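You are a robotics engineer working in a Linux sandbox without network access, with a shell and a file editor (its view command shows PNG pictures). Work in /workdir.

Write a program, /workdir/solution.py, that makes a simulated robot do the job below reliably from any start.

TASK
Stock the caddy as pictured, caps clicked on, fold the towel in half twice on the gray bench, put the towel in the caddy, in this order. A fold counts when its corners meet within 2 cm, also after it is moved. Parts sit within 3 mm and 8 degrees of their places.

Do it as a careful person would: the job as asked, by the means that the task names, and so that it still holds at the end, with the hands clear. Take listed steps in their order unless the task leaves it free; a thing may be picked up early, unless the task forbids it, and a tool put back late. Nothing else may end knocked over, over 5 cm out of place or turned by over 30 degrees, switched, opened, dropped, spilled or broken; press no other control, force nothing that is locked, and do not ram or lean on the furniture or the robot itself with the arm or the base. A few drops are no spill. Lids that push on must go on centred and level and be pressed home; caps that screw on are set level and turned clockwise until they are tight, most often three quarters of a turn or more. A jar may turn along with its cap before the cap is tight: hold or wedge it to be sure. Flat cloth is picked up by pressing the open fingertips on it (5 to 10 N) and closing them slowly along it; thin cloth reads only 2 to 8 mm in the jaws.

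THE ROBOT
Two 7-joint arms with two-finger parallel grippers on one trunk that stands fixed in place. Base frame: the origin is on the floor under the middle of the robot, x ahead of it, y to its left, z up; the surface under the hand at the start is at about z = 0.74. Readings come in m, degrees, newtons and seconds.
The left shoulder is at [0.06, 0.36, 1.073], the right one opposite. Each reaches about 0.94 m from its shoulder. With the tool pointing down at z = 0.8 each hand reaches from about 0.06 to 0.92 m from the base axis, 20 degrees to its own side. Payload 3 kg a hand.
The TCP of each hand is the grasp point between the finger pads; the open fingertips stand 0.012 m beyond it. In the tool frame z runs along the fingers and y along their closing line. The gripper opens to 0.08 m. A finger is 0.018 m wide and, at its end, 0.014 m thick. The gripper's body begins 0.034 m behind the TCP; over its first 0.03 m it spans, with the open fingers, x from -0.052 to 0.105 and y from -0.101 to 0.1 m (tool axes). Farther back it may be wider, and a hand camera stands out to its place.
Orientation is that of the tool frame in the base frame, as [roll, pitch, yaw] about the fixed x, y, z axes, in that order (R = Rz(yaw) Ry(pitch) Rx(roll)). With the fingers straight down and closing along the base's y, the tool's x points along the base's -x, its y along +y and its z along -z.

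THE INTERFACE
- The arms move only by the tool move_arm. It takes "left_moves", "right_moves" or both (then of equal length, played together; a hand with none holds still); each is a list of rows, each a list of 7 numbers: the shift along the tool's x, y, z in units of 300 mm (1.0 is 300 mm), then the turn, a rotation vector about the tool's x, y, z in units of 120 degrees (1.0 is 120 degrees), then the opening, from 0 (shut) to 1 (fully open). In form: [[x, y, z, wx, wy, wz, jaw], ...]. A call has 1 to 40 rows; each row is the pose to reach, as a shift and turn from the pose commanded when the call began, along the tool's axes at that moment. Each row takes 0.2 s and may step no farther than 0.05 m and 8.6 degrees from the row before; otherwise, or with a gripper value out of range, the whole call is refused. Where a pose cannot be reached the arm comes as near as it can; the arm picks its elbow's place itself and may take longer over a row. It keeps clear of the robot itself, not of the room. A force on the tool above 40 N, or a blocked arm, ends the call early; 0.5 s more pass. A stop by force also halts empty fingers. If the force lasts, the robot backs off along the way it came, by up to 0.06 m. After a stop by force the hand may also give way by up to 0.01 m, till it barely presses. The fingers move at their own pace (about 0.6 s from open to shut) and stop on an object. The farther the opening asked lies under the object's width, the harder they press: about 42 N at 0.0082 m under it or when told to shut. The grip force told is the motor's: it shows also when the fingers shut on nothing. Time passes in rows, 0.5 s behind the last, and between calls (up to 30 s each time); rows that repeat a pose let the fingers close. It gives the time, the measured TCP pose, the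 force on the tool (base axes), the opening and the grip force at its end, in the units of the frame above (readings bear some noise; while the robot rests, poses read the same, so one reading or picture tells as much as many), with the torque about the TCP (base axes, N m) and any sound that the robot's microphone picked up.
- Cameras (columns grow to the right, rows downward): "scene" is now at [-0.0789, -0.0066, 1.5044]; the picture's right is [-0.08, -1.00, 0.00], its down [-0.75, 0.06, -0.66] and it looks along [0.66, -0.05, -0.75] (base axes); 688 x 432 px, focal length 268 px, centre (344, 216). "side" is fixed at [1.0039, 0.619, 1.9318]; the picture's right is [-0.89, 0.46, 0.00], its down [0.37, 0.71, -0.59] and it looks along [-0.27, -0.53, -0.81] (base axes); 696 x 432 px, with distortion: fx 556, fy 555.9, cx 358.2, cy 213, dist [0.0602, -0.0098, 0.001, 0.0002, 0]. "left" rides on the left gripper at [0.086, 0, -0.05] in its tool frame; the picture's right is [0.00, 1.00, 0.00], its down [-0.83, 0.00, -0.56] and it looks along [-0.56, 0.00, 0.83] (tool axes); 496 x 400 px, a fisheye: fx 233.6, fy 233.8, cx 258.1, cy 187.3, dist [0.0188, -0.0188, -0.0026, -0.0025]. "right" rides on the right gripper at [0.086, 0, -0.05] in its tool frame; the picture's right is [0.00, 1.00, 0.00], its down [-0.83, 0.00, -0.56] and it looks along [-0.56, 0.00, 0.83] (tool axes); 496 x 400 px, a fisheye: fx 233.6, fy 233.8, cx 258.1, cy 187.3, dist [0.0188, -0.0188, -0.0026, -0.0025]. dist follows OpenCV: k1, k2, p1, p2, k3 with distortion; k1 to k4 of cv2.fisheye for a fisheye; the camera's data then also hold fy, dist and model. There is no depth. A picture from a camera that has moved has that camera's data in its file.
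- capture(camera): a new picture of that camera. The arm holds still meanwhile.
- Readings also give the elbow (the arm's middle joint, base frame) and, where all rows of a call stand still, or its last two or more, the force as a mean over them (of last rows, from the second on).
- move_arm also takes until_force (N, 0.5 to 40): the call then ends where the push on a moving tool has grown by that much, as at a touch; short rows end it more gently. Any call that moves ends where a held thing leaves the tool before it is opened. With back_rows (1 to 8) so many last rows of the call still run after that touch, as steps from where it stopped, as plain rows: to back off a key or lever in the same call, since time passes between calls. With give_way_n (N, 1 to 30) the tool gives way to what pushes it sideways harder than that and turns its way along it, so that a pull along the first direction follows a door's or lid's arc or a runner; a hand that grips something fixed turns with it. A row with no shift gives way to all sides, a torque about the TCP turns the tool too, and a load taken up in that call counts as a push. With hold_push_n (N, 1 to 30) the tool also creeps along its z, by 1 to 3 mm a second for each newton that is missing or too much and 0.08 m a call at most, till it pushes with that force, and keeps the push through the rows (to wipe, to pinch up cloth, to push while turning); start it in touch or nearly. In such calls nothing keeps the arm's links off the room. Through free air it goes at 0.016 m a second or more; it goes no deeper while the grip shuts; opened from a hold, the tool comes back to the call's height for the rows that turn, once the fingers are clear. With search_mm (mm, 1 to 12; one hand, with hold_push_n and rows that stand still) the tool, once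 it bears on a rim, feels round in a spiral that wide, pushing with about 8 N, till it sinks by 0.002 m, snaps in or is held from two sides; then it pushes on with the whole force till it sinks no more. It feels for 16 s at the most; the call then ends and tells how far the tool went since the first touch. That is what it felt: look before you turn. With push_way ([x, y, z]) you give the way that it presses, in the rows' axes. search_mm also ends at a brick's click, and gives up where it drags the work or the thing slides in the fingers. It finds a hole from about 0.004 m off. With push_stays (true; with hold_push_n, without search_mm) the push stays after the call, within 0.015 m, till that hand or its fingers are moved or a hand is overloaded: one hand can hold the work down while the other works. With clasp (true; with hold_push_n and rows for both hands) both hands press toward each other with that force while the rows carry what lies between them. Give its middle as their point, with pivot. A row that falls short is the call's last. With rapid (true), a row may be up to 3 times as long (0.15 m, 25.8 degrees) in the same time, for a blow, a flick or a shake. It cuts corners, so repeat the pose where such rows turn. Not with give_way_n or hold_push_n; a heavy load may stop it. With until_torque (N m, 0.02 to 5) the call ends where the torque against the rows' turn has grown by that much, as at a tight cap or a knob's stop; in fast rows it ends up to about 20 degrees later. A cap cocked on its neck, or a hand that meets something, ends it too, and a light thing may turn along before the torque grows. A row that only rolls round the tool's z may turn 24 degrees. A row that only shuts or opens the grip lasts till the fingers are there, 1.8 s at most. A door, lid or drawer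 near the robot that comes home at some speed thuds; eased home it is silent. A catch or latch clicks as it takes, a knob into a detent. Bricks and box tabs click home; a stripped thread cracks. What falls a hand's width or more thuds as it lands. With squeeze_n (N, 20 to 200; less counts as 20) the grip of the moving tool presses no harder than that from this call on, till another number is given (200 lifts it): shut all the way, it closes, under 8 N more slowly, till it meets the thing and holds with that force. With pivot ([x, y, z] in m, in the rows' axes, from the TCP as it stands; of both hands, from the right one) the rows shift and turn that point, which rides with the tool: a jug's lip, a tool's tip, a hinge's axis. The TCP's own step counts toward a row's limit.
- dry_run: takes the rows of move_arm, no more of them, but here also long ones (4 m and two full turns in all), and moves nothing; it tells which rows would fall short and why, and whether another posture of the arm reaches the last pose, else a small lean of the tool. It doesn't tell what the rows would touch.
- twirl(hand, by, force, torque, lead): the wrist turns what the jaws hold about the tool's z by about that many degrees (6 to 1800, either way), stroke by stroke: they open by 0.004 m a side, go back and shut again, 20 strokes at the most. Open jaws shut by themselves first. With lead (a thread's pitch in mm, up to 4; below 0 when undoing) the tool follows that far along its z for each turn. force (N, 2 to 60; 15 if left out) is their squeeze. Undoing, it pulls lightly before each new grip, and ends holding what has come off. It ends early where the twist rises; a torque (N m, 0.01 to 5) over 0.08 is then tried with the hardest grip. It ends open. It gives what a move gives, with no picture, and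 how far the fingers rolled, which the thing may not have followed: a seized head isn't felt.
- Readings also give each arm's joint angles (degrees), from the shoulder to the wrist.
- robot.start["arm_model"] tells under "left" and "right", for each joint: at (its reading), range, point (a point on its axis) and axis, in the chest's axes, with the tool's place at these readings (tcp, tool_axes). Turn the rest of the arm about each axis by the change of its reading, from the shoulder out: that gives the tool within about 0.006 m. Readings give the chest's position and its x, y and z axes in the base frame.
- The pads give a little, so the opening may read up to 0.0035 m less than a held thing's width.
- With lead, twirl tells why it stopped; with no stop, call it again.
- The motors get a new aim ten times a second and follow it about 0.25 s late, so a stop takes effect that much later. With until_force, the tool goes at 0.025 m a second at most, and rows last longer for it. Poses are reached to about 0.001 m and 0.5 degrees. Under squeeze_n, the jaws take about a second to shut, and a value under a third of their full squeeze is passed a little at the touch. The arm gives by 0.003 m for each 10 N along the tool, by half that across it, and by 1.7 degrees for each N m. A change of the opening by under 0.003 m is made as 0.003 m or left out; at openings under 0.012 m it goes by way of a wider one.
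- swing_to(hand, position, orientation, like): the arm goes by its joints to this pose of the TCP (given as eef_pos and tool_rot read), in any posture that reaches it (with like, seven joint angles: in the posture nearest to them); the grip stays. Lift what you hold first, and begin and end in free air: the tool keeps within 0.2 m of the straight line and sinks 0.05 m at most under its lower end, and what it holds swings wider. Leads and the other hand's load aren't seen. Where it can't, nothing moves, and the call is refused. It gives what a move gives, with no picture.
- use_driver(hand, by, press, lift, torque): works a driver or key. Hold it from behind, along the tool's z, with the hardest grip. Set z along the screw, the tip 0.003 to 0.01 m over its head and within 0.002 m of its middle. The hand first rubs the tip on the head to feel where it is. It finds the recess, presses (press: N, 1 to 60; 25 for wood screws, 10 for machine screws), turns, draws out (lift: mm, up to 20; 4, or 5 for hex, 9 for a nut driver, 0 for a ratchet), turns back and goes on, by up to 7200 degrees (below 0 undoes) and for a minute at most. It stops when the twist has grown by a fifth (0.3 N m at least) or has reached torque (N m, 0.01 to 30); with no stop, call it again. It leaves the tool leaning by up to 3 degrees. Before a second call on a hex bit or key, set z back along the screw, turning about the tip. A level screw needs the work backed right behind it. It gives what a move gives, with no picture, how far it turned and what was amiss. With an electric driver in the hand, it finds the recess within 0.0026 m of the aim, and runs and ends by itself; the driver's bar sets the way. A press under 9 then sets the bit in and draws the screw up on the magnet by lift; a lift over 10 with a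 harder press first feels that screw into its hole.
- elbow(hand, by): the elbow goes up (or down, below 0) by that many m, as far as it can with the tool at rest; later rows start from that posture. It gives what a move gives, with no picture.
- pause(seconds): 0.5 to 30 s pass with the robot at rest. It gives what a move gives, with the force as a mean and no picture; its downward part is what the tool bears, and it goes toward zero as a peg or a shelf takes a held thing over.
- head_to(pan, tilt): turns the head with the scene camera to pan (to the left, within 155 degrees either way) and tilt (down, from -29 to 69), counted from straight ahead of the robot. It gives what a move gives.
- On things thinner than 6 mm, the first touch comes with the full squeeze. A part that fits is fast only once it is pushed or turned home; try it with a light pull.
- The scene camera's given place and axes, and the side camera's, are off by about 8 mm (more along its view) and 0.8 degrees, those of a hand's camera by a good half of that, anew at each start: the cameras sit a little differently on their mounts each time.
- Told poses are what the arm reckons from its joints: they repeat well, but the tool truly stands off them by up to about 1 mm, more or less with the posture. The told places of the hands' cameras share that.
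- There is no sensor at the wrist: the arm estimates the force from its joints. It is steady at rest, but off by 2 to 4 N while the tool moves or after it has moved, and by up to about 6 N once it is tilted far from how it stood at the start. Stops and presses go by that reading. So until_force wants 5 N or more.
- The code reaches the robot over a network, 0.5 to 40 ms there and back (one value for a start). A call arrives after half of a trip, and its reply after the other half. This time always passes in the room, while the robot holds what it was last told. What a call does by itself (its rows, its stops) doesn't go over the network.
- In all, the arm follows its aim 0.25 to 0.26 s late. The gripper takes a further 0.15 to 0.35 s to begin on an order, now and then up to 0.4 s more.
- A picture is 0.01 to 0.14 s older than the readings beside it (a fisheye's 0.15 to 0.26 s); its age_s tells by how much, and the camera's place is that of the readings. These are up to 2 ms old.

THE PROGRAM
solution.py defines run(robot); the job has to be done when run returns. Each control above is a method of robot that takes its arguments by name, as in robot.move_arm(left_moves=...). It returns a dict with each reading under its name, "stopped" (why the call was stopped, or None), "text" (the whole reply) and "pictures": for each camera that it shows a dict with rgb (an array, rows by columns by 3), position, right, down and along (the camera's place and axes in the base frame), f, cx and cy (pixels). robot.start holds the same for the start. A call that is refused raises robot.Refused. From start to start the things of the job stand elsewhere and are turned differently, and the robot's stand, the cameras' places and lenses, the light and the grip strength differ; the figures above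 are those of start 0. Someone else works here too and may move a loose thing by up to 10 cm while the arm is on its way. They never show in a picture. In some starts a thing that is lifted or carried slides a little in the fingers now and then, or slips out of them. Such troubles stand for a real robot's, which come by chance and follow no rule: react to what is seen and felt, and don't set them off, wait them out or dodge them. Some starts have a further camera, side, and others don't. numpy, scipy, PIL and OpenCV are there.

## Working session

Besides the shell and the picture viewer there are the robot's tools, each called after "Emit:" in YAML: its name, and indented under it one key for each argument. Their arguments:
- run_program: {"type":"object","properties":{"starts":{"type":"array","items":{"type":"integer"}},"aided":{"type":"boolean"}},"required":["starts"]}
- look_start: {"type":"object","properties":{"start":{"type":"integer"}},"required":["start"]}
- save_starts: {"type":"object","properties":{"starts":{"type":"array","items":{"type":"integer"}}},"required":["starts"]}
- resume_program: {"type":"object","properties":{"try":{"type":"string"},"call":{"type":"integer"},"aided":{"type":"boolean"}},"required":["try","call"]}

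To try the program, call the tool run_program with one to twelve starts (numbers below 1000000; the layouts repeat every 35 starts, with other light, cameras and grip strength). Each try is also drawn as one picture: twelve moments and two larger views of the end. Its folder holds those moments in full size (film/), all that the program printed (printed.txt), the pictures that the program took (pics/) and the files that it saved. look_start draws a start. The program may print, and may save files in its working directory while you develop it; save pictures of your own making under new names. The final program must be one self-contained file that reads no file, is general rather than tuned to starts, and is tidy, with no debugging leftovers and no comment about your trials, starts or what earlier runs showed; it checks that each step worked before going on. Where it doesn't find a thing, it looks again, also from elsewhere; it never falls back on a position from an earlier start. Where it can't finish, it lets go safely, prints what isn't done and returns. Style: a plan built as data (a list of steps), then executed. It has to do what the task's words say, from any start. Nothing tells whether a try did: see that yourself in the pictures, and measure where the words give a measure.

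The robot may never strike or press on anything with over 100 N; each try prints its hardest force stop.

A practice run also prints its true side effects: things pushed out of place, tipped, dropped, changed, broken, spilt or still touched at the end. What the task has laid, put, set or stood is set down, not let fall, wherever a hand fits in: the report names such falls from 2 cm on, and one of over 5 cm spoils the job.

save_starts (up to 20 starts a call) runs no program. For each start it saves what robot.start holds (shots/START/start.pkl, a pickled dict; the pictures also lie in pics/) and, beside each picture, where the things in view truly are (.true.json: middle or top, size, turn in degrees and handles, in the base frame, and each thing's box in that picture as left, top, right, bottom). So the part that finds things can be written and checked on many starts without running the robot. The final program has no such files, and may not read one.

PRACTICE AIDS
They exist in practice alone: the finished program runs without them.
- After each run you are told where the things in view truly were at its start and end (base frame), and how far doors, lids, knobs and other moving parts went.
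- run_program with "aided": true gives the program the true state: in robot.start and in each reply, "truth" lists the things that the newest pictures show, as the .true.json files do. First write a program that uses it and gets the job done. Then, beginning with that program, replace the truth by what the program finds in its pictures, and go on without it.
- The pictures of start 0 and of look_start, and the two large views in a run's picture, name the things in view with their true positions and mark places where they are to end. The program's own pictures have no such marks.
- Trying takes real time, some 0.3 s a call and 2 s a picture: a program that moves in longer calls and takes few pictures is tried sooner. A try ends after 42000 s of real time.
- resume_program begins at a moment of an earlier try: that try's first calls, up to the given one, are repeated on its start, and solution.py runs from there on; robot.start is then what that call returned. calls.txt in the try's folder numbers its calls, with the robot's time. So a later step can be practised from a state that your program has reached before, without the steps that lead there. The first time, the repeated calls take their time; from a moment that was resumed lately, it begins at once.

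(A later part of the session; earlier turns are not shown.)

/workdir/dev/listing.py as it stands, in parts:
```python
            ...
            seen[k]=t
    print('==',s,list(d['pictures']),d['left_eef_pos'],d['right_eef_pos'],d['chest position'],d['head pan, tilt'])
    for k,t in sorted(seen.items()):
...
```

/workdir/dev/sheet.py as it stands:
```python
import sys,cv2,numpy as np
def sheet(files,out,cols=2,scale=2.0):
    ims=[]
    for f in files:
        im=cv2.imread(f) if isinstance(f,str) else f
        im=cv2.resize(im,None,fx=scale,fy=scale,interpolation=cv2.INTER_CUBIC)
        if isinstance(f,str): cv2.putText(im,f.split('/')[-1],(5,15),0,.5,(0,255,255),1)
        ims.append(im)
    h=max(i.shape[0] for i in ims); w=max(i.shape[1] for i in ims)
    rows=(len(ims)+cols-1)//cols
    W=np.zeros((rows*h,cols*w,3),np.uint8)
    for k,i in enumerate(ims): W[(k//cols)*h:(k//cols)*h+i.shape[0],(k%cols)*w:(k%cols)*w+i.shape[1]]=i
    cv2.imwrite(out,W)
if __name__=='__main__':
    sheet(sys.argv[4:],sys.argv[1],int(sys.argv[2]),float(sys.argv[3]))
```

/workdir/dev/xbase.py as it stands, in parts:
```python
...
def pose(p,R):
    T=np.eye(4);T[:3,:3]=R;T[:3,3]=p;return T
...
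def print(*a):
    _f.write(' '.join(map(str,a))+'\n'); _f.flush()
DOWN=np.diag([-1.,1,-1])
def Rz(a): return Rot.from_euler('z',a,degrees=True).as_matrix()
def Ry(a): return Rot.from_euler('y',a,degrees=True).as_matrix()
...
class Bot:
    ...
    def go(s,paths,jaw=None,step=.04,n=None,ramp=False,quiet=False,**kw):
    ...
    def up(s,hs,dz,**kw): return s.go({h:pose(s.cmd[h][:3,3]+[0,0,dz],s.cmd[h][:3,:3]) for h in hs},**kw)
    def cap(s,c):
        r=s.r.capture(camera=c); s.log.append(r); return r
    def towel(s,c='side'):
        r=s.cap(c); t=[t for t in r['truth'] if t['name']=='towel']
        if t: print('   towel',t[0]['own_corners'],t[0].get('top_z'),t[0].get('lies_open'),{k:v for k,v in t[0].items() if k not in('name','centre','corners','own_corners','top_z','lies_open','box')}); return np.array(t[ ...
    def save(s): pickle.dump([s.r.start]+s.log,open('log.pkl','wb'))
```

View /workdir/dev/a.png

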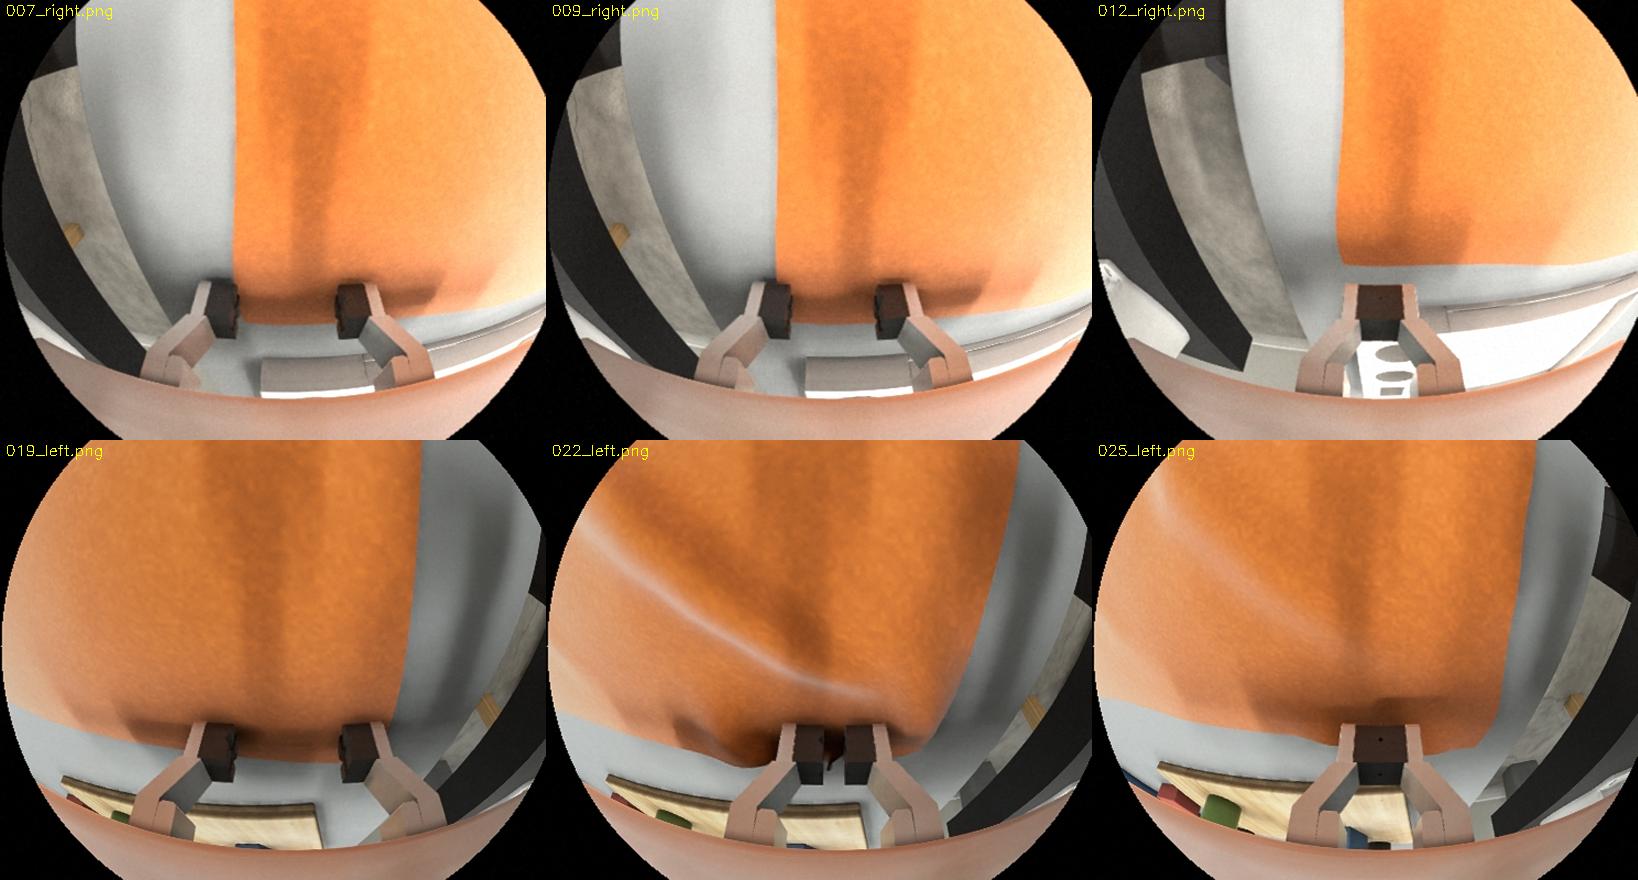

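```bash
cd /workdir; cat dev/xbase.py > solution.py; cat >> solution.py <<'E'
def run(robot):
    b=Bot(robot)
    b.go({'left':pose([.45,.3,1.05],DOWN)},quiet=True)
    h='right'
    tests=[(.08,.052,.025,90,7),(.06,.042,.025,90,7),(.08,.03,.025,90,7),(.06,.015,.025,90,7),(.08,.045,.045,135,7),(.07,.035,.035,45,7),(.07,.02,.048,0,7),(.05,.036,.015,90,7)]
    for w,ix,iy,yaw,F in tests:
        C=b.towel('side')
        u=C[2]-C[1]; u/=np.linalg.norm(u); v=np.cross([0,0,1],u); a=np.degrees(np.arctan2(u[1],u[0]))
        P=C[1]+ix*u+iy*v; R=Rz(a+yaw-180 if yaw>=90 else a+yaw)@DOWN
        print('TEST',w,ix,iy,yaw,F)
        b.go({h:[pose([*P[:2],.85],R),pose([*P[:2],.76],R)]},jaw=w/.08,quiet=True)
        b.go({h:pose([*P[:2],.745],R)},step=.002,until_force=5,quiet=True)
        b.go({h:b.cmd[h]},n=16,jaw=0,ramp=True,hold_push_n=F)
        b.cap(h); b.towel()
        r=b.up([h],.09,step=.015)
        b.cap(h); b.towel()
        b.go({h:pose([*P[:2],.762],R)},step=.02,quiet=True)
        b.go({h:b.cmd[h]},n=6,jaw=1,ramp=True,quiet=True)
        b.up([h],.1,quiet=True)
    b.save()
E
```

```text
(no output)
```

Emit:
run_program:
  starts: [20]
  aided: true

```text
start 20: the program ran to its end; ended at 164 s after 97 calls; force stops 0; side effects: none; picture: runs/006_start20/film.png
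truly, at the start (base frame, m): polish bottle middle [0.572, 0.31, 0.795], turned 170.0 degrees; cleaner bottle middle [0.566, 0.185, 0.795], turned -50.0 degrees; red buffing block middle [0.622, 0.287, 0.782], turned -108.0 degrees; blue buffing block middle [0.505, 0.193, 0.782], turned -127.0 degrees; black bottle cap middle [0.464, 0.264, 0.76], turned -95.0 degrees; black bottle cap middle [0.428, 0.18, 0.76], turned -155.0 degrees; towel middle [0.567, -0.07, 0.741], its own corners [[0.393, 0.109, 0.741], [0.392, -0.233, 0.741], [0.733, -0.243, 0.741], [0.734, 0.101, 0.741]], 100% lying open; gray bench top [0.747, -0.07, 0.74], turned 90.0 degrees; caddy top [0.581, -0.4, 0.746], turned -90.0 degrees; care goods board middle [0.523, 0.244, 0.746], turned -94.0 degrees; caddy middle [0.552, -0.4, 0.752], turned -90.0 degrees; towel tub middle [0.816, 0.407, 0.77], turned -100.0 degrees
truly, at the end (base frame, m): polish bottle middle [0.572, 0.31, 0.795], turned 170.0 degrees; cleaner bottle middle [0.566, 0.185, 0.795], turned -50.0 degrees; red buffing block middle [0.622, 0.287, 0.782], turned -108.0 degrees; blue buffing block middle [0.505, 0.193, 0.782], turned -127.0 degrees; black bottle cap middle [0.464, 0.264, 0.76], turned -95.0 degrees; black bottle cap middle [0.428, 0.18, 0.76], turned -155.0 degrees; towel middle [0.467, -0.141, 0.754], its own corners [[0.332, -0.062, 0.741], [0.387, -0.186, 0.757], [0.466, -0.279, 0.741], [0.597, -0.023, 0.741]], 42% lying open; gray bench top [0.747, -0.07, 0.74], turned 90.0 degrees; caddy top [0.581, -0.4, 0.746], turned -90.0 degrees; caddy middle [0.552, -0.4, 0.752], turned -90.0 degrees; care goods board middle [0.523, 0.244, 0.746], turned -94.0 degrees
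```

```bash
cd /workdir; R=$(ls -d runs/* | tail -1); cat $R/log.txt | cut -c1-230; python3 dev/sheet.py dev/a.png 4 0.9 $(ls $R/pics/*right.png | sed -n 2,17p) 
```

```text
   towel [[0.393, 0.109, 0.741], [0.392, -0.233, 0.741], [0.733, -0.243, 0.741], [0.734, 0.101, 0.741]] 0.742 1.0 {}
TEST 0.08 0.052 0.025 90 7
go right [ 0.4446 -0.2096  0.7543] n 16 -> [0.4443, -0.2101, 0.7542] [179.8, 0.1, 88.4] F [0.4, 1.3, 1.1] w 0.0035 36.1 None t 13.9
   towel [[0.383, 0.092, 0.741], [0.426, -0.234, 0.741], [0.695, -0.267, 0.741], [0.725, 0.076, 0.741]] 0.76 0.94 {}
go right [ 0.4443 -0.2101  0.8442] n 6 -> [0.445, -0.2103, 0.8417] [179.9, 0.1, 88.4] F [0.3, 1.0, -2.6] w 0.0035 36.4 None t 15.7
   towel [[0.366, 0.055, 0.741], [0.435, -0.229, 0.809], [0.667, -0.279, 0.741], [0.706, 0.054, 0.741]] 0.848 0.84 {}
   towel [[0.365, 0.06, 0.741], [0.39, -0.214, 0.741], [0.666, -0.279, 0.741], [0.706, 0.055, 0.741]] 0.777 0.87 {}
TEST 0.06 0.042 0.025 90 7
go right [ 0.4372 -0.1989  0.7547] n 16 -> [0.4372, -0.1985, 0.7541] [-179.9, 0.0, 76.7] F [1.5, -1.6, 6.7] w 0.0028 11.1 None t 33.2
   towel [[0.36, 0.069, 0.741], [0.414, -0.212, 0.741], [0.646, -0.279, 0.742], [0.7, 0.046, 0.741]] 0.773 0.84 {}
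go right [ 0.4372 -0.1985  0.8441] n 6 -> [0.437, -0.1988, 0.8403] [-179.7, 0.1, 76.8] F [0.6, 0.7, -0.5] w 0.0028 11.3 None t 35.0
   towel [[0.354, 0.038, 0.741], [0.422, -0.215, 0.809], [0.634, -0.279, 0.742], [0.691, 0.041, 0.741]] 0.859 0.79 {}
   towel [[0.354, 0.037, 0.741], [0.397, -0.217, 0.742], [0.672, -0.279, 0.741], [0.691, 0.058, 0.741]] 0.78 0.85 {}
TEST 0.08 0.03 0.025 90 7
go right [ 0.4317 -0.1993  0.7545] n 16 -> [0.4323, -0.1992, 0.7542] [179.9, -0.1, 76.9] F [1.6, -0.9, 7.5] w 0.0032 35.7 None t 49.3
   towel [[0.346, 0.039, 0.741], [0.414, -0.217, 0.741], [0.63, -0.279, 0.743], [0.681, 0.04, 0.741]] 0.779 0.78 {}
go right [ 0.4323 -0.1992  0.8442] n 6 -> [0.432, -0.1995, 0.8416] [-179.8, 0.1, 77.0] F [1.5, 1.0, -2.8] w 0.0032 36.4 None t 51.1
   towel [[0.34, 0.02, 0.741], [0.418, -0.222, 0.822], [0.604, -0.279, 0.741], [0.675, 0.031, 0.741]] 0.867 0.73 {}
   towel [[0.338, 0.026, 0.741], [0.404, -0.217, 0.741], [0.605, -0.279, 0.741], [0.675, 0.032, 0.741]] 0.78 0.76 {}
TEST 0.06 0.015 0.025 90 7
go right [ 0.425  -0.1974  0.7537] n 16 -> [0.4252, -0.1977, 0.7535] [-180.0, 0.0, 73.2] F [-0.8, -1.2, 6.6] w 0.0038 12.9 None t 73.4
   towel [[0.336, 0.029, 0.741], [0.405, -0.208, 0.741], [0.593, -0.279, 0.742], [0.672, 0.025, 0.741]] 0.787 0.74 {}
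go right [ 0.4252 -0.1977  0.8435] n 6 -> [0.4252, -0.1977, 0.8409] [-179.9, 0.0, 73.3] F [1.4, 1.2, -2.3] w 0.0038 13.3 None t 75.2
   towel [[0.326, 0.0, 0.739], [0.408, -0.212, 0.821], [0.561, -0.279, 0.741], [0.654, 0.003, 0.741]] 0.875 0.66 {}
   towel [[0.326, 0.003, 0.739], [0.388, -0.216, 0.743], [0.607, -0.278, 0.741], [0.653, 0.009, 0.741]] 0.791 0.69 {}
TEST 0.08 0.045 0.045 135 7
go right [ 0.4438 -0.1848  0.7554] n 16 -> [0.4436, -0.1849, 0.755] [-180.0, 0.1, 119.3] F [1.5, -1.1, 6.6] w 0.007 8.7 None t 93.9
   towel [[0.326, 0.0, 0.737], [0.427, -0.207, 0.742], [0.607, -0.269, 0.741], [0.628, -0.009, 0.741]] 0.785 0.57 {}
go right [ 0.4436 -0.1849  0.845 ] n 6 -> [0.4435, -0.1856, 0.8426] [-179.8, 0.1, 119.3] F [0.7, 2.3, -3.2] w 0.0056 4.0 None t 95.7
   towel [[0.317, -0.061, 0.732], [0.428, -0.206, 0.82], [0.568, -0.276, 0.741], [0.594, -0.02, 0.741]] 0.871 0.45 {}
   towel [[0.312, -0.046, 0.721], [0.418, -0.209, 0.741], [0.569, -0.277, 0.741], [0.598, -0.014, 0.741]] 0.784 0.49 {}
TEST 0.07 0.035 0.035 45 7
go right [ 0.4644 -0.1919  0.7579] n 16 -> [0.4641, -0.1916, 0.7591] [179.8, -0.2, -159.4] F [0.9, 0.3, 6.6] w 0.007 12.6 None t 118.9
   towel [[0.318, -0.058, 0.735], [0.411, -0.21, 0.741], [0.564, -0.244, 0.741], [0.596, -0.028, 0.741]] 0.783 0.41 {}
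go right [ 0.4641 -0.1916  0.8491] n 6 -> [0.4631, -0.1919, 0.8466] [179.9, -0.2, -159.4] F [0.9, 0.9, -0.3] w 0.007 11.8 None t 120.7
   towel [[0.337, -0.086, 0.741], [0.419, -0.21, 0.81], [0.552, -0.222, 0.782], [0.609, -0.092, 0.741]] 0.871 0.33 {}
   towel [[0.319, -0.067, 0.737], [0.404, -0.233, 0.741], [0.579, -0.263, 0.741], [0.607, -0.046, 0.741]] 0.788 0.44 {}
TEST 0.07 0.02 0.048 0 7
go right [ 0.4321 -0.1897  0.7579] n 16 -> [0.4321, -0.1893, 0.757] [-180.0, 0.1, 170.5] F [0.0, 0.4, 5.4] w 0.0066 11.2 None t 140.9
   towel [[0.317, -0.073, 0.732], [0.416, -0.217, 0.751], [0.581, -0.273, 0.741], [0.594, -0.051, 0.741]] 0.789 0.42 {}
go right [ 0.4321 -0.1893  0.847 ] n 6 -> [0.4315, -0.1894, 0.8446] [-179.8, 0.0, 170.5] F [1.3, 0.7, -2.4] w 0.0063 9.6 None t 142.7
   towel [[0.317, -0.076, 0.734], [0.421, -0.203, 0.8], [0.544, -0.279, 0.741], [0.592, -0.05, 0.741]] 0.869 0.39 {}
   towel [[0.317, -0.053, 0.732], [0.416, -0.218, 0.744], [0.555, -0.279, 0.741], [0.599, -0.011, 0.741]] 0.798 0.47 {}
TEST 0.05 0.036 0.015 90 7
go right [ 0.4549 -0.219   0.7561] n 16 -> [0.4553, -0.2191, 0.7559] [-179.8, -0.2, 66.0] F [2.2, -0.5, 7.4] w 0.0035 35.9 None t 157.3
   towel [[0.317, -0.053, 0.732], [0.423, -0.221, 0.745], [0.537, -0.279, 0.741], [0.599, -0.011, 0.741]] 0.793 0.45 {}
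go right [ 0.4553 -0.2191  0.8459] n 6 -> [0.4539, -0.2191, 0.8437] [-179.7, 0.0, 66.1] F [0.8, -0.2, -2.1] w 0.0032 35.9 None t 159.2
   towel [[0.334, -0.067, 0.741], [0.428, -0.196, 0.807], [0.494, -0.279, 0.741], [0.597, -0.022, 0.741]] 0.874 0.39 {}
```

View /workdir/dev/a.png

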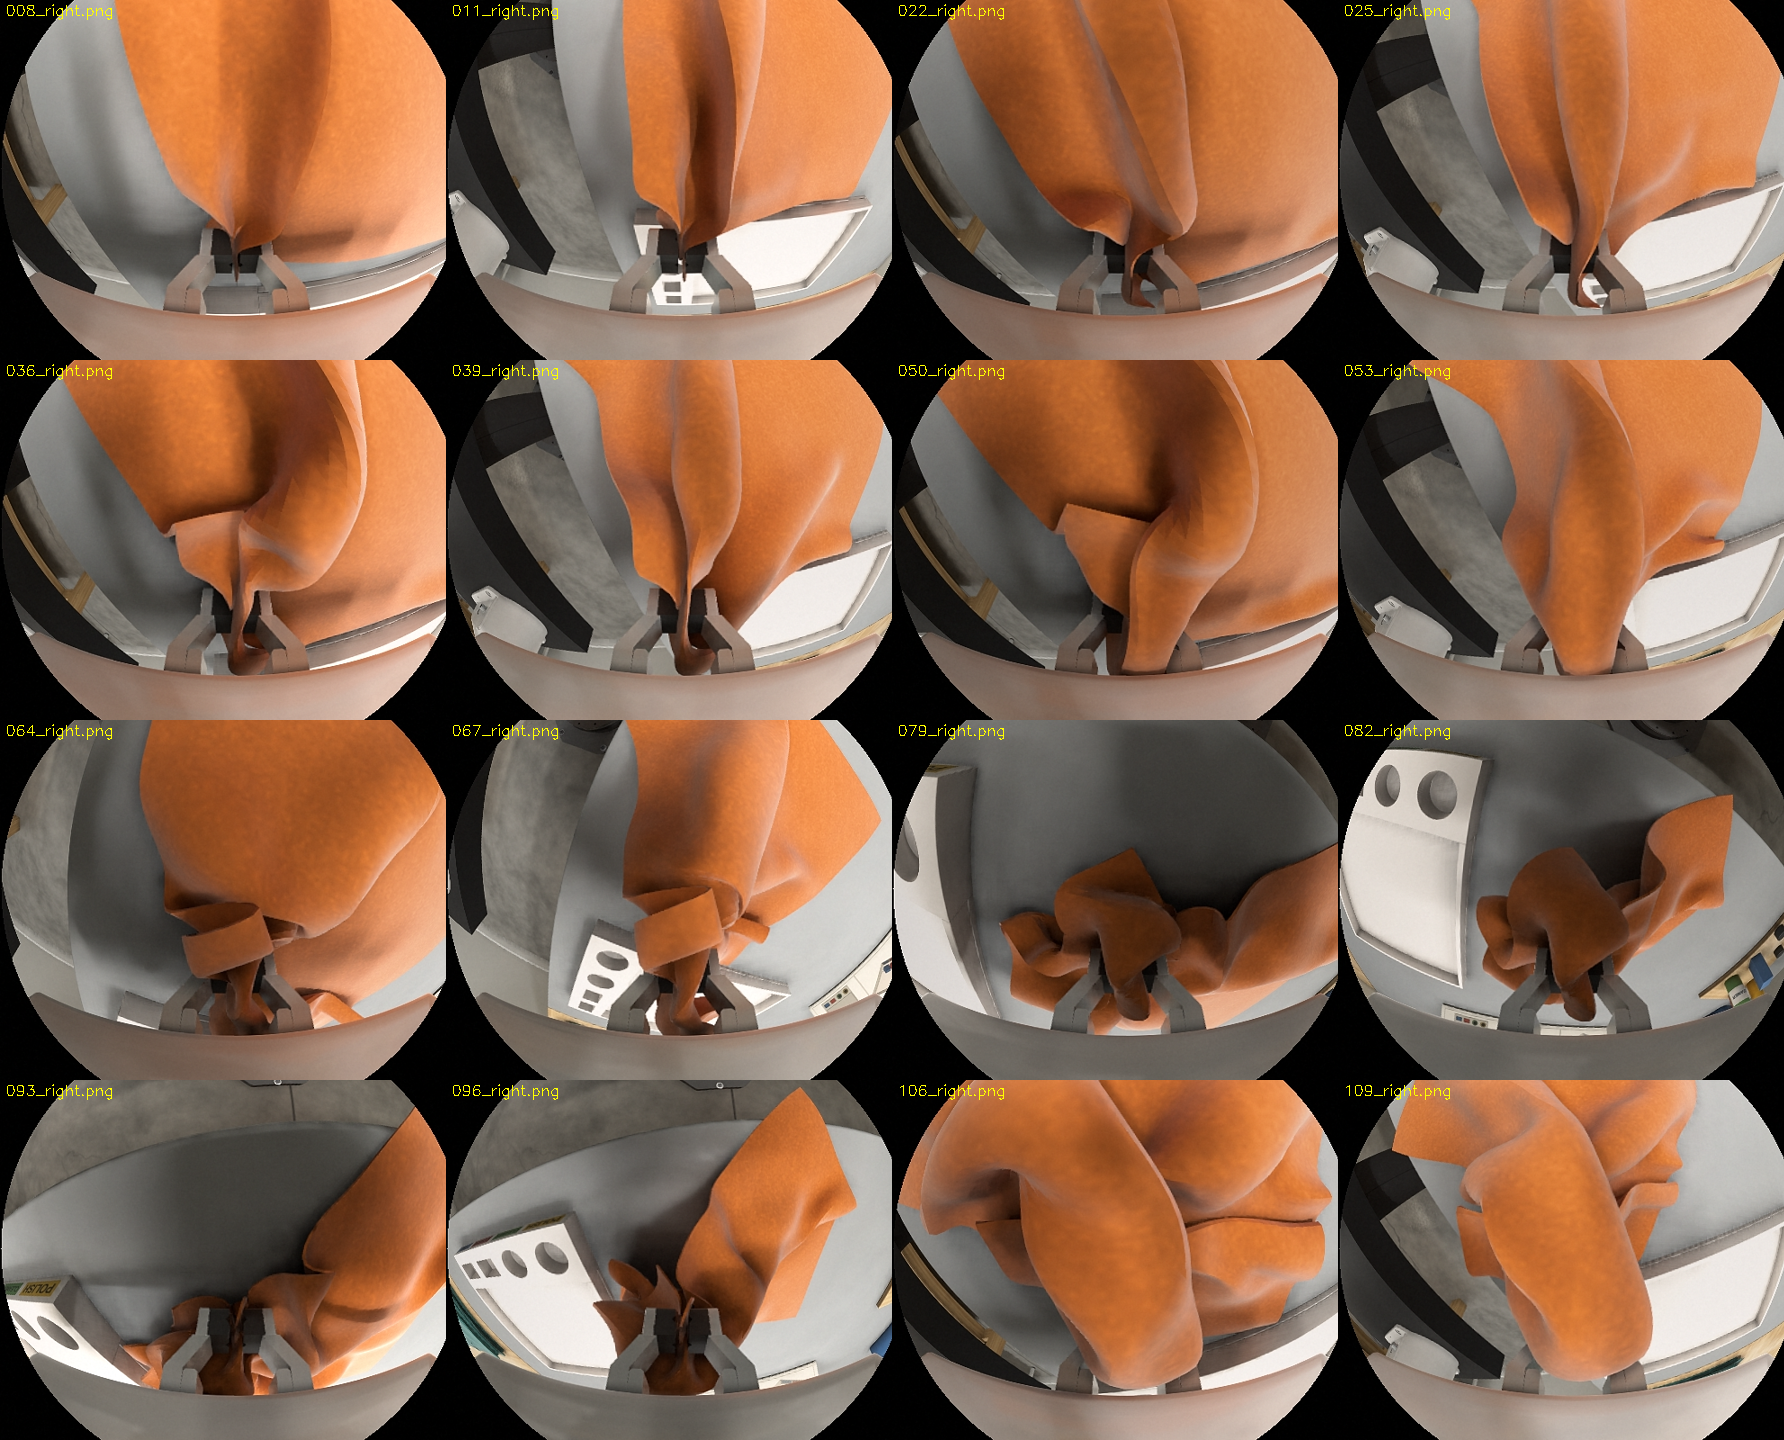

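```bash
cd /workdir; cat >> dev/xbase.py <<'E'
def variant(robot,table):
    k=min(KEYS,key=lambda s:np.linalg.norm(np.array(KEYS[s])-robot.start['left_eef_pos'])); print('START',k,table.get(k)); return table[k]
def pinch(b,h,P,R,w,keep=None,F=7,z0=.76,n=14):
    """keep: +-1 finger (along tool y) that stays put"""
    b.go({h:[pose([*P[:2],z0+.07],R),pose([*P[:2],z0],R)]},jaw=w/.08,quiet=True)
    b.go({h:pose([*P[:2],.745],R)},step=.002,until_force=5,quiet=True)
    T=b.cmd[h].copy()
    if keep is not None: T[:3,3]+=np.array(keep)*(w-.004)/2
    return b.go({h:T},n=n,jaw=0,ramp=True,hold_push_n=F)
E
python3 - <<'E'
import pickle
K={s:pickle.load(open(f'/workdir/shots/{s}/start.pkl','rb'))['left_eef_pos'] for s in range(35)}
open('/workdir/dev/xbase.py','a').write('KEYS='+repr(K)+'\n')
E
cat dev/xbase.py > solution.py; cat >> solution.py <<'E'
def run(robot):
    b=Bot(robot); H=('left','right')
    mode,w,ix,iy,t1=variant(robot,{21:('y',.07,.018,.043,0),17:('y',.07,.018,.043,40),33:('d',.07,.035,.035,40),13:('x',.06,.038,.02,40),16:('y',.055,.018,.035,40)})
    C=b.towel('scene'); sg={'left':1,'right':-1}; ci={'left':0,'right':1}; cf={'left':3,'right':2}
    P={h:C[ci[h]]+[ix,-sg[h]*iy,0] for h in H}
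    R={h:Rz({'y':0,'d':45,'x':90}[mode]*(-sg[h] if mode=='d' else sg[h]))@DOWN for h in H}
    b.go({h:pose([*P[h][:2],.92],R[h]) for h in H},jaw=w/.08,quiet=True)
    for h in H:
        pinch(b,h,P[h],R[h],w,keep={'y':[0,-sg[h],0],'d':None,'x':[1,0,0]}[mode]); b.towel()
    b.cap('right')
    S={h:b.cmd[h][:3,3].copy() for h in H}
    ins={h:S[h][0]-C[ci[h]][0] if mode!='x' else ix for h in H}
    path={h:[] for h in H}
    for a in np.radians(np.arange(15,166,15)):
        for h in H:
            L=C[cf[h]][0]-ins[h]-S[h][0]
            path[h].append(pose([S[h][0]+L/2*(1-np.cos(a)),S[h][1],.757+.125*np.sin(a)],Ry(t1*min(1,a/2.5))@R[h]))
    b.go({h:path[h][:6] for h in H},step=.02); b.towel(); b.cap('scene')
    b.go({h:path[h][6:] for h in H},step=.02); C2=b.towel(); b.cap('scene')
    b.go({h:pose([C2[cf[h]][0]-ins[h],S[h][1],.775],Ry(t1)@R[h]) for h in H},step=.015); b.towel(); b.cap('right')
    b.go({h:b.cmd[h] for h in H},n=6,jaw=1,ramp=True,quiet=True); b.towel(); b.cap('right')
    b.go({h:pose(b.cmd[h][:3,3]+[.02,0,.08],Ry(t1/2)@R[h]) for h in H},step=.02,quiet=True); b.towel()
    c=C.mean(0)
    b.go({'left':pose([.45,.3,1.0],DOWN),'right':pose([c[0]+.08,c[1],.95],DOWN)},quiet=True); b.towel('right'); b.cap('scene')
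    b.save()
E
cat > dev/lastruns.sh <<'E'
ls -d /workdir/runs/* | tail -$1
E
```

```text
(no output)
```

Emit:
run_program:
  starts: [21,17,33,13,16]
  aided: true

```text
start 21: the program ran to its end; ended at 34 s after 28 calls; force stops 1, the hardest at 42 N; side effects: none; picture: runs/007_start21/film.png
truly, at the start (base frame, m): polish bottle middle [0.456, 0.285, 0.795], turned -171.0 degrees; cleaner bottle middle [0.526, 0.227, 0.795], turned -155.0 degrees; red buffing block middle [0.635, 0.286, 0.752], turned 112.0 degrees; blue buffing block middle [0.41, 0.26, 0.782], turned 111.0 degrees; black bottle cap middle [0.555, 0.343, 0.76], turned 122.0 degrees; black bottle cap middle [0.38, 0.314, 0.76], turned 120.0 degrees; towel middle [0.517, -0.071, 0.741], its own corners [[0.343, 0.109, 0.741], [0.342, -0.233, 0.741], [0.683, -0.243, 0.741], [0.684, 0.1, 0.741]], 100% lying open; gray bench top [0.697, -0.07, 0.74], turned 90.0 degrees; caddy top [0.531, -0.4, 0.746], turned -90.0 degrees; care goods board middle [0.472, 0.258, 0.746], turned -81.0 degrees; caddy middle [0.502, -0.4, 0.752], turned -90.0 degrees; towel tub middle [0.767, 0.415, 0.77], turned -107.0 degrees; care kit leaflet middle [0.855, -0.105, 0.873], turned -97.0 degrees
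truly, at the end (base frame, m): polish bottle middle [0.456, 0.285, 0.795], turned -171.0 degrees; cleaner bottle middle [0.526, 0.227, 0.795], turned -155.0 degrees; red buffing block middle [0.635, 0.286, 0.752], turned 112.0 degrees; blue buffing block middle [0.41, 0.26, 0.782], turned 111.0 degrees; black bottle cap middle [0.555, 0.343, 0.76], turned 122.0 degrees; black bottle cap middle [0.38, 0.314, 0.76], turned 120.0 degrees; towel middle [0.627, -0.072, 0.745], its own corners [[0.628, 0.061, 0.743], [0.644, -0.158, 0.743], [0.662, -0.247, 0.741], [0.674, 0.096, 0.741]], 43% lying open; gray bench top [0.697, -0.07, 0.74], turned 90.0 degrees; caddy top [0.531, -0.4, 0.746], turned -90.0 degrees; care goods board middle [0.472, 0.258, 0.746], turned -81.0 degrees; care kit leaflet middle [0.855, -0.105, 0.873], turned -97.0 degrees; caddy middle [0.502, -0.4, 0.752], turned -90.0 degrees; towel tub middle [0.767, 0.415, 0.77], turned -107.0 degrees

start 17: the program ran to its end; ended at 30 s after 28 calls; force stops 1, the hardest at 43 N; side effects: none; picture: runs/007_start17/film.png
truly, at the start (base frame, m): polish bottle middle [0.59, 0.251, 0.795], turned 155.0 degrees; cleaner bottle middle [0.58, 0.124, 0.795], turned 169.0 degrees; red buffing block middle [0.431, 0.175, 0.782], turned -173.0 degrees; blue buffing block middle [0.512, 0.173, 0.782], turned -78.0 degrees; black bottle cap middle [0.389, 0.261, 0.76], turned 54.0 degrees; black bottle cap middle [0.39, 0.1, 0.753], turned -4.0 degrees; towel middle [0.517, -0.12, 0.741], its own corners [[0.343, 0.059, 0.741], [0.342, -0.283, 0.741], [0.683, -0.293, 0.741], [0.684, 0.051, 0.741]], 100% lying open; gray bench top [0.697, -0.12, 0.74], turned 90.0 degrees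; caddy top [0.531, -0.45, 0.746], turned -90.0 degrees; caddy middle [0.502, -0.45, 0.752], turned -90.0 degrees; care goods board middle [0.477, 0.2, 0.746], turned -90.0 degrees; towel tub middle [0.646, 0.414, 0.77], turned -90.0 degrees; care kit leaflet middle [0.879, -0.061, 0.873], turned -81.0 degrees
truly, at the end (base frame, m): polish bottle middle [0.59, 0.251, 0.795], turned 155.0 degrees; cleaner bottle middle [0.58, 0.124, 0.795], turned 169.0 degrees; red buffing block middle [0.431, 0.175, 0.782], turned -173.0 degrees; blue buffing block middle [0.512, 0.173, 0.782], turned -78.0 degrees; black bottle cap middle [0.389, 0.261, 0.76], turned 54.0 degrees; black bottle cap middle [0.39, 0.1, 0.753], turned -4.0 degrees; towel middle [0.603, -0.118, 0.743], its own corners [[0.558, 0.055, 0.748], [0.567, -0.273, 0.747], [0.668, -0.292, 0.741], [0.672, 0.052, 0.741]], 43% lying open; gray bench top [0.697, -0.12, 0.74], turned 90.0 degrees; caddy top [0.531, -0.45, 0.746], turned -90.0 degrees; care goods board middle [0.477, 0.2, 0.746], turned -90.0 degrees; care kit leaflet middle [0.879, -0.061, 0.873], turned -81.0 degrees; towel tub middle [0.646, 0.414, 0.77], turned -90.0 degrees; caddy middle [0.502, -0.45, 0.752], turned -90.0 degrees

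start 33: the program ran to its end; ended at 34 s after 28 calls; force stops 1, the hardest at 49 N; side effects: none; picture: runs/007_start33/film.png
truly, at the start (base frame, m): polish bottle middle [0.624, 0.256, 0.758], turned -86.0 degrees; cleaner bottle middle [0.551, 0.19, 0.795], turned -6.0 degrees; red buffing block middle [0.392, 0.281, 0.782], turned 66.0 degrees; blue buffing block middle [0.459, 0.187, 0.782], turned 35.0 degrees; black bottle cap middle [0.323, 0.325, 0.76], turned -134.0 degrees; black bottle cap middle [0.503, 0.253, 0.76], turned 178.0 degrees; towel middle [0.467, -0.07, 0.741], its own corners [[0.293, 0.109, 0.741], [0.292, -0.233, 0.741], [0.633, -0.243, 0.741], [0.634, 0.101, 0.741]], 100% lying open; gray bench top [0.647, -0.07, 0.74], turned 90.0 degrees; caddy top [0.481, -0.4, 0.746], turned -90.0 degrees; towel tub middle [0.56, 0.431, 0.77], turned -92.0 degrees; care goods board middle [0.429, 0.254, 0.746], turned -87.0 degrees; caddy middle [0.452, -0.4, 0.752], turned -90.0 degrees; care kit leaflet middle [0.79, -0.052, 0.873], turned -79.0 degrees
truly, at the end (base frame, m): polish bottle middle [0.624, 0.256, 0.758], turned -86.0 degrees; cleaner bottle middle [0.551, 0.19, 0.795], turned -6.0 degrees; red buffing block middle [0.392, 0.281, 0.782], turned 66.0 degrees; blue buffing block middle [0.459, 0.187, 0.782], turned 35.0 degrees; black bottle cap middle [0.323, 0.325, 0.76], turned -134.0 degrees; black bottle cap middle [0.503, 0.253, 0.76], turned 178.0 degrees; towel middle [0.536, -0.039, 0.747], its own corners [[0.537, 0.124, 0.751], [0.365, -0.049, 0.741], [0.622, -0.231, 0.741], [0.618, 0.109, 0.741]], 55% lying open; gray bench top [0.647, -0.07, 0.74], turned 90.0 degrees; caddy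 top [0.481, -0.4, 0.746], turned -90.0 degrees; care goods board middle [0.429, 0.254, 0.746], turned -87.0 degrees; care kit leaflet middle [0.807, -0.051, 0.873], turned -82.0 degrees; towel tub middle [0.56, 0.431, 0.77], turned -92.0 degrees; caddy middle [0.452, -0.4, 0.752], turned -90.0 degrees

start 13: the program ran to its end; ended at 32 s after 28 calls; force stops 2, the hardest at 43 N; side effects: none; picture: runs/007_start13/film.png
truly, at the start (base frame, m): polish bottle middle [0.513, 0.22, 0.795], turned -97.0 degrees; cleaner bottle middle [0.474, 0.136, 0.795], turned 110.0 degrees; red buffing block middle [0.479, 0.306, 0.752], turned 144.0 degrees; blue buffing block middle [0.397, 0.137, 0.782], turned 156.0 degrees; black bottle cap middle [0.435, 0.202, 0.76], turned 160.0 degrees; black bottle cap middle [0.328, 0.145, 0.76], turned 169.0 degrees; towel middle [0.467, -0.12, 0.741], its own corners [[0.293, 0.059, 0.741], [0.292, -0.283, 0.741], [0.633, -0.293, 0.741], [0.634, 0.051, 0.741]], 100% lying open; gray bench top [0.647, -0.12, 0.74], turned 90.0 degrees; caddy top [0.481, -0.45, 0.746], turned -90.0 degrees; care kit leaflet middle [0.791, -0.2, 0.873], turned -93.0 degrees; caddy middle [0.452, -0.45, 0.752], turned -90.0 degrees; care goods board middle [0.428, 0.19, 0.746], turned -97.0 degrees; towel tub middle [0.619, 0.384, 0.77], turned -98.0 degrees
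truly, at the end (base frame, m): polish bottle middle [0.513, 0.22, 0.795], turned -97.0 degrees; cleaner bottle middle [0.474, 0.136, 0.795], turned 110.0 degrees; red buffing block middle [0.479, 0.306, 0.752], turned 144.0 degrees; blue buffing block middle [0.397, 0.137, 0.782], turned 156.0 degrees; black bottle cap middle [0.435, 0.202, 0.76], turned 160.0 degrees; black bottle cap middle [0.328, 0.145, 0.76], turned 169.0 degrees; towel middle [0.53, -0.075, 0.746], its own corners [[0.614, 0.068, 0.741], [0.34, -0.09, 0.741], [0.61, -0.285, 0.741], [0.648, 0.055, 0.741]], 62% lying open; gray bench top [0.647, -0.12, 0.74], turned 90.0 degrees; caddy top [0.481, -0.45, 0.746], turned -90.0 degrees; care goods board middle [0.428, 0.19, 0.746], turned -97.0 degrees; care kit leaflet middle [0.795, -0.201, 0.873], turned -93.0 degrees; towel tub middle [0.619, 0.384, 0.77], turned -98.0 degrees; caddy middle [0.452, -0.45, 0.752], turned -90.0 degrees

start 16: the program ran to its end; ended at 28 s after 28 calls; force stops 0; side effects: none; picture: runs/007_start16/film.png
truly, at the start (base frame, m): polish bottle middle [0.585, 0.128, 0.795], turned -67.0 degrees; cleaner bottle middle [0.532, 0.054, 0.795], turned -122.0 degrees; red buffing block middle [0.656, 0.045, 0.752], turned 85.0 degrees; blue buffing block middle [0.528, 0.12, 0.782], turned 103.0 degrees; black bottle cap middle [0.348, 0.007, 0.748], turned -6.0 degrees; black bottle cap middle [0.368, 0.195, 0.753], turned 5.0 degrees; towel middle [0.517, -0.22, 0.741], its own corners [[0.343, -0.041, 0.741], [0.342, -0.383, 0.741], [0.683, -0.393, 0.741], [0.684, -0.049, 0.741]], 100% lying open; gray bench top [0.697, -0.22, 0.74], turned 90.0 degrees; caddy top [0.531,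 -0.55, 0.746], turned -90.0 degrees; care goods board middle [0.478, 0.096, 0.746], turned -88.0 degrees; caddy middle [0.502, -0.55, 0.752], turned -90.0 degrees; towel tub middle [0.585, 0.296, 0.77], turned -91.0 degrees
truly, at the end (base frame, m): polish bottle middle [0.585, 0.128, 0.795], turned -67.0 degrees; cleaner bottle middle [0.532, 0.054, 0.795], turned -122.0 degrees; red buffing block middle [0.656, 0.045, 0.752], turned 85.0 degrees; blue buffing block middle [0.528, 0.12, 0.782], turned 103.0 degrees; black bottle cap middle [0.348, 0.007, 0.748], turned -6.0 degrees; black bottle cap middle [0.368, 0.195, 0.753], turned 5.0 degrees; towel middle [0.606, -0.217, 0.744], its own corners [[0.551, -0.041, 0.753], [0.567, -0.366, 0.753], [0.674, -0.394, 0.741], [0.678, -0.051, 0.741]], 43% lying open; gray bench top [0.697, -0.22, 0.74], turned 90.0 degrees; caddy top [0.531, -0.55, 0.746], turned -90.0 degrees; towel tub middle [0.585, 0.296, 0.77], turned -91.0 degrees; care kit leaflet middle [0.849, -0.322, 0.873], turned -100.0 degrees; care goods board middle [0.478, 0.096, 0.746], turned -88.0 degrees; caddy middle [0.502, -0.55, 0.752], turned -90.0 degrees
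```

```bash
cd /workdir; F=""; for R in $(sh dev/lastruns.sh 5); do cat $R/log.txt | sed -e 's/go \(left\|right\) .*F \[.*\] w/\1 w/' | cut -c1-130 | grep -v "^left.*None\|^right.*None" | sed -n '1p;4,10p'; grep "^go" $R/log.txt | sed -e 's/.* w / /' | cut -c1-14 | tr '\n' ' '; echo; F="$F $(ls $R/pics/*right.png | sed -n 2,5p)"; done; python3 dev/sheet.py dev/a.png 4 0.8 $F
```

```text
START 13 ('x', 0.06, 0.038, 0.02, 40)
   towel [[0.358, 0.064, 0.741], [0.281, -0.25, 0.741], [0.61, -0.287, 0.741], [0.63, 0.056, 0.741]] 0.76 0.96 {}
   towel [[0.471, 0.064, 0.869], [0.292, -0.148, 0.741], [0.598, -0.286, 0.741], [0.632, 0.056, 0.741]] 0.888 0.73 {}
left w 0.0031 9.5 stopped in row 10 (right hand): the force on the tool passed its limit at 40 N (the readin t 23.2
right w 0.0 2.0 stopped in row 10 (right hand): the force on the tool passed its limit at 40 N (the readin t 23.2
   towel [[0.579, 0.066, 0.79], [0.325, -0.09, 0.741], [0.594, -0.285, 0.741], [0.633, 0.056, 0.741]] 0.806 0.63 {}
   towel [[0.586, 0.063, 0.766], [0.327, -0.088, 0.741], [0.594, -0.285, 0.741], [0.633, 0.056, 0.741]] 0.782 0.62 {}
   towel [[0.609, 0.064, 0.742], [0.34, -0.091, 0.741], [0.611, -0.284, 0.741], [0.647, 0.054, 0.741]] 0.775 0.62 {}
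 0.0031 9.7 No  0.0 3.0 None   0.0028 9.7 No  0.0 2.9 None   0.0031 9.5 st  0.0 2.0 stopp  0.0031 9.8 No  0.0 2.5 None  
START 16 ('y', 0.055, 0.018, 0.035, 40)
   towel [[0.343, -0.088, 0.741], [0.339, -0.338, 0.741], [0.671, -0.394, 0.741], [0.677, -0.051, 0.741]] 0.758 0.93 {}
   towel [[0.484, -0.097, 0.864], [0.481, -0.326, 0.862], [0.674, -0.394, 0.741], [0.678, -0.051, 0.741]] 0.892 0.58 {}
    ['left hand out of reach, approached as far as the arm can: row 5 (row 5: the arm is stretched; short by 0.013 m and 1.0 degre
   towel [[0.562, -0.098, 0.849], [0.571, -0.325, 0.841], [0.674, -0.394, 0.741], [0.678, -0.051, 0.741]] 0.874 0.41 {}
    ['left hand out of reach, approached as far as the arm can: row 1 (row 1: the arm is stretched; short by 0.012 m and 1.0 degre
   towel [[0.562, -0.098, 0.847], [0.576, -0.326, 0.832], [0.674, -0.394, 0.741], [0.678, -0.051, 0.741]] 0.873 0.42 {}
   towel [[0.551, -0.041, 0.753], [0.567, -0.366, 0.753], [0.674, -0.394, 0.741], [0.678, -0.051, 0.741]] 0.76 0.43 {}
 0.0029 9.8 No  0.0026 15.2 N  0.0029 10.4 N  0.0026 15.5 N  0.0029 9.8 No  0.0026 14.6 N  0.0029 10.2 N  0.0026 15.1 N 
START 17 ('y', 0.07, 0.018, 0.043, 40)
   towel [[0.344, 0.006, 0.741], [0.34, -0.225, 0.74], [0.668, -0.292, 0.741], [0.669, 0.052, 0.741]] 0.759 0.9 {}
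   towel [[0.485, -0.011, 0.859], [0.485, -0.209, 0.862], [0.667, -0.291, 0.741], [0.67, 0.052, 0.741]] 0.891 0.56 {}
    ['left hand out of reach, approached as far as the arm can: row 6 (row 6: the arm would meet the other arm; short by 0.008 m a
   towel [[0.587, -0.018, 0.836], [0.589, -0.218, 0.834], [0.668, -0.292, 0.741], [0.672, 0.052, 0.741]] 0.86 0.43 {}
    ['left hand out of reach, approached as far as the arm can: row 1 (row 1: the arm would meet the other arm; short by 0.013 m a
   towel [[0.586, -0.018, 0.833], [0.593, -0.217, 0.824], [0.668, -0.291, 0.741], [0.672, 0.052, 0.741]] 0.856 0.42 {}
   towel [[0.558, 0.055, 0.748], [0.567, -0.273, 0.747], [0.668, -0.292, 0.741], [0.672, 0.052, 0.741]] 0.76 0.43 {}
 0.0114 41.2 N  0.0024 41.3 N  0.0112 40.8 N  0.0024 41.1 N  0.0112 40.7 N  0.0024 41.0 N  0.0112 41.3 N  0.0024 41.2 N 
START 21 ('y', 0.07, 0.018, 0.043, 0)
   towel [[0.342, 0.051, 0.741], [0.338, -0.181, 0.741], [0.656, -0.248, 0.741], [0.67, 0.095, 0.741]] 0.759 0.89 {}
   towel [[0.494, 0.038, 0.849], [0.496, -0.158, 0.837], [0.662, -0.247, 0.741], [0.673, 0.096, 0.741]] 0.882 0.52 {}
   towel [[0.641, 0.039, 0.76], [0.644, -0.161, 0.745], [0.663, -0.247, 0.741], [0.674, 0.096, 0.741]] 0.792 0.43 {}
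   towel [[0.634, 0.034, 0.744], [0.643, -0.159, 0.743], [0.662, -0.247, 0.741], [0.674, 0.096, 0.741]] 0.776 0.42 {}
   towel [[0.628, 0.061, 0.743], [0.644, -0.158, 0.743], [0.662, -0.247, 0.741], [0.674, 0.096, 0.741]] 0.779 0.43 {}
   towel [[0.628, 0.061, 0.743], [0.644, -0.158, 0.743], [0.662, -0.247, 0.741], [0.674, 0.096, 0.741]] 0.779 0.43 {}
   towel [[0.628, 0.061, 0.743], [0.644, -0.158, 0.743], [0.662, -0.247, 0.741], [0.674, 0.096, 0.741]] 0.779 0.43 {}
 0.0126 26.8 N  0.0029 8.2 No  0.0126 27.4 N  0.0029 8.5 No  0.0126 26.6 N  0.0029 8.5 No  0.0126 26.9 N  0.0029 8.2 No 
START 33 ('d', 0.07, 0.035, 0.035, 40)
right w 0.0404 0.2 stopped in row 6 (right hand): the force on the tool passed its limit at 49 N (the reading t 20.8
   towel [[0.289, 0.101, 0.753], [0.291, -0.206, 0.741], [0.625, -0.237, 0.741], [0.61, 0.106, 0.741]] 0.764 0.91 {}
   towel [[0.427, 0.101, 0.898], [0.316, -0.095, 0.741], [0.616, -0.237, 0.741], [0.61, 0.106, 0.741]] 0.904 0.67 {}
   towel [[0.562, 0.101, 0.814], [0.363, -0.053, 0.741], [0.615, -0.237, 0.741], [0.609, 0.105, 0.741]] 0.816 0.55 {}
   towel [[0.542, 0.101, 0.799], [0.363, -0.053, 0.741], [0.615, -0.237, 0.741], [0.609, 0.105, 0.741]] 0.802 0.56 {}
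   towel [[0.535, 0.123, 0.751], [0.365, -0.049, 0.741], [0.621, -0.232, 0.74], [0.618, 0.11, 0.741]] 0.779 0.55 {}
   towel [[0.537, 0.124, 0.751], [0.365, -0.049, 0.741], [0.622, -0.231, 0.741], [0.618, 0.109, 0.741]] 0.778 0.55 {}
 0.0032 26.0 N  0.0404 0.2 st  0.0032 26.1 N  0.0 20.3 None  0.0032 25.8 N  0.0 20.6 None  0.0032 26.5 N  0.0 20.1 None 
```

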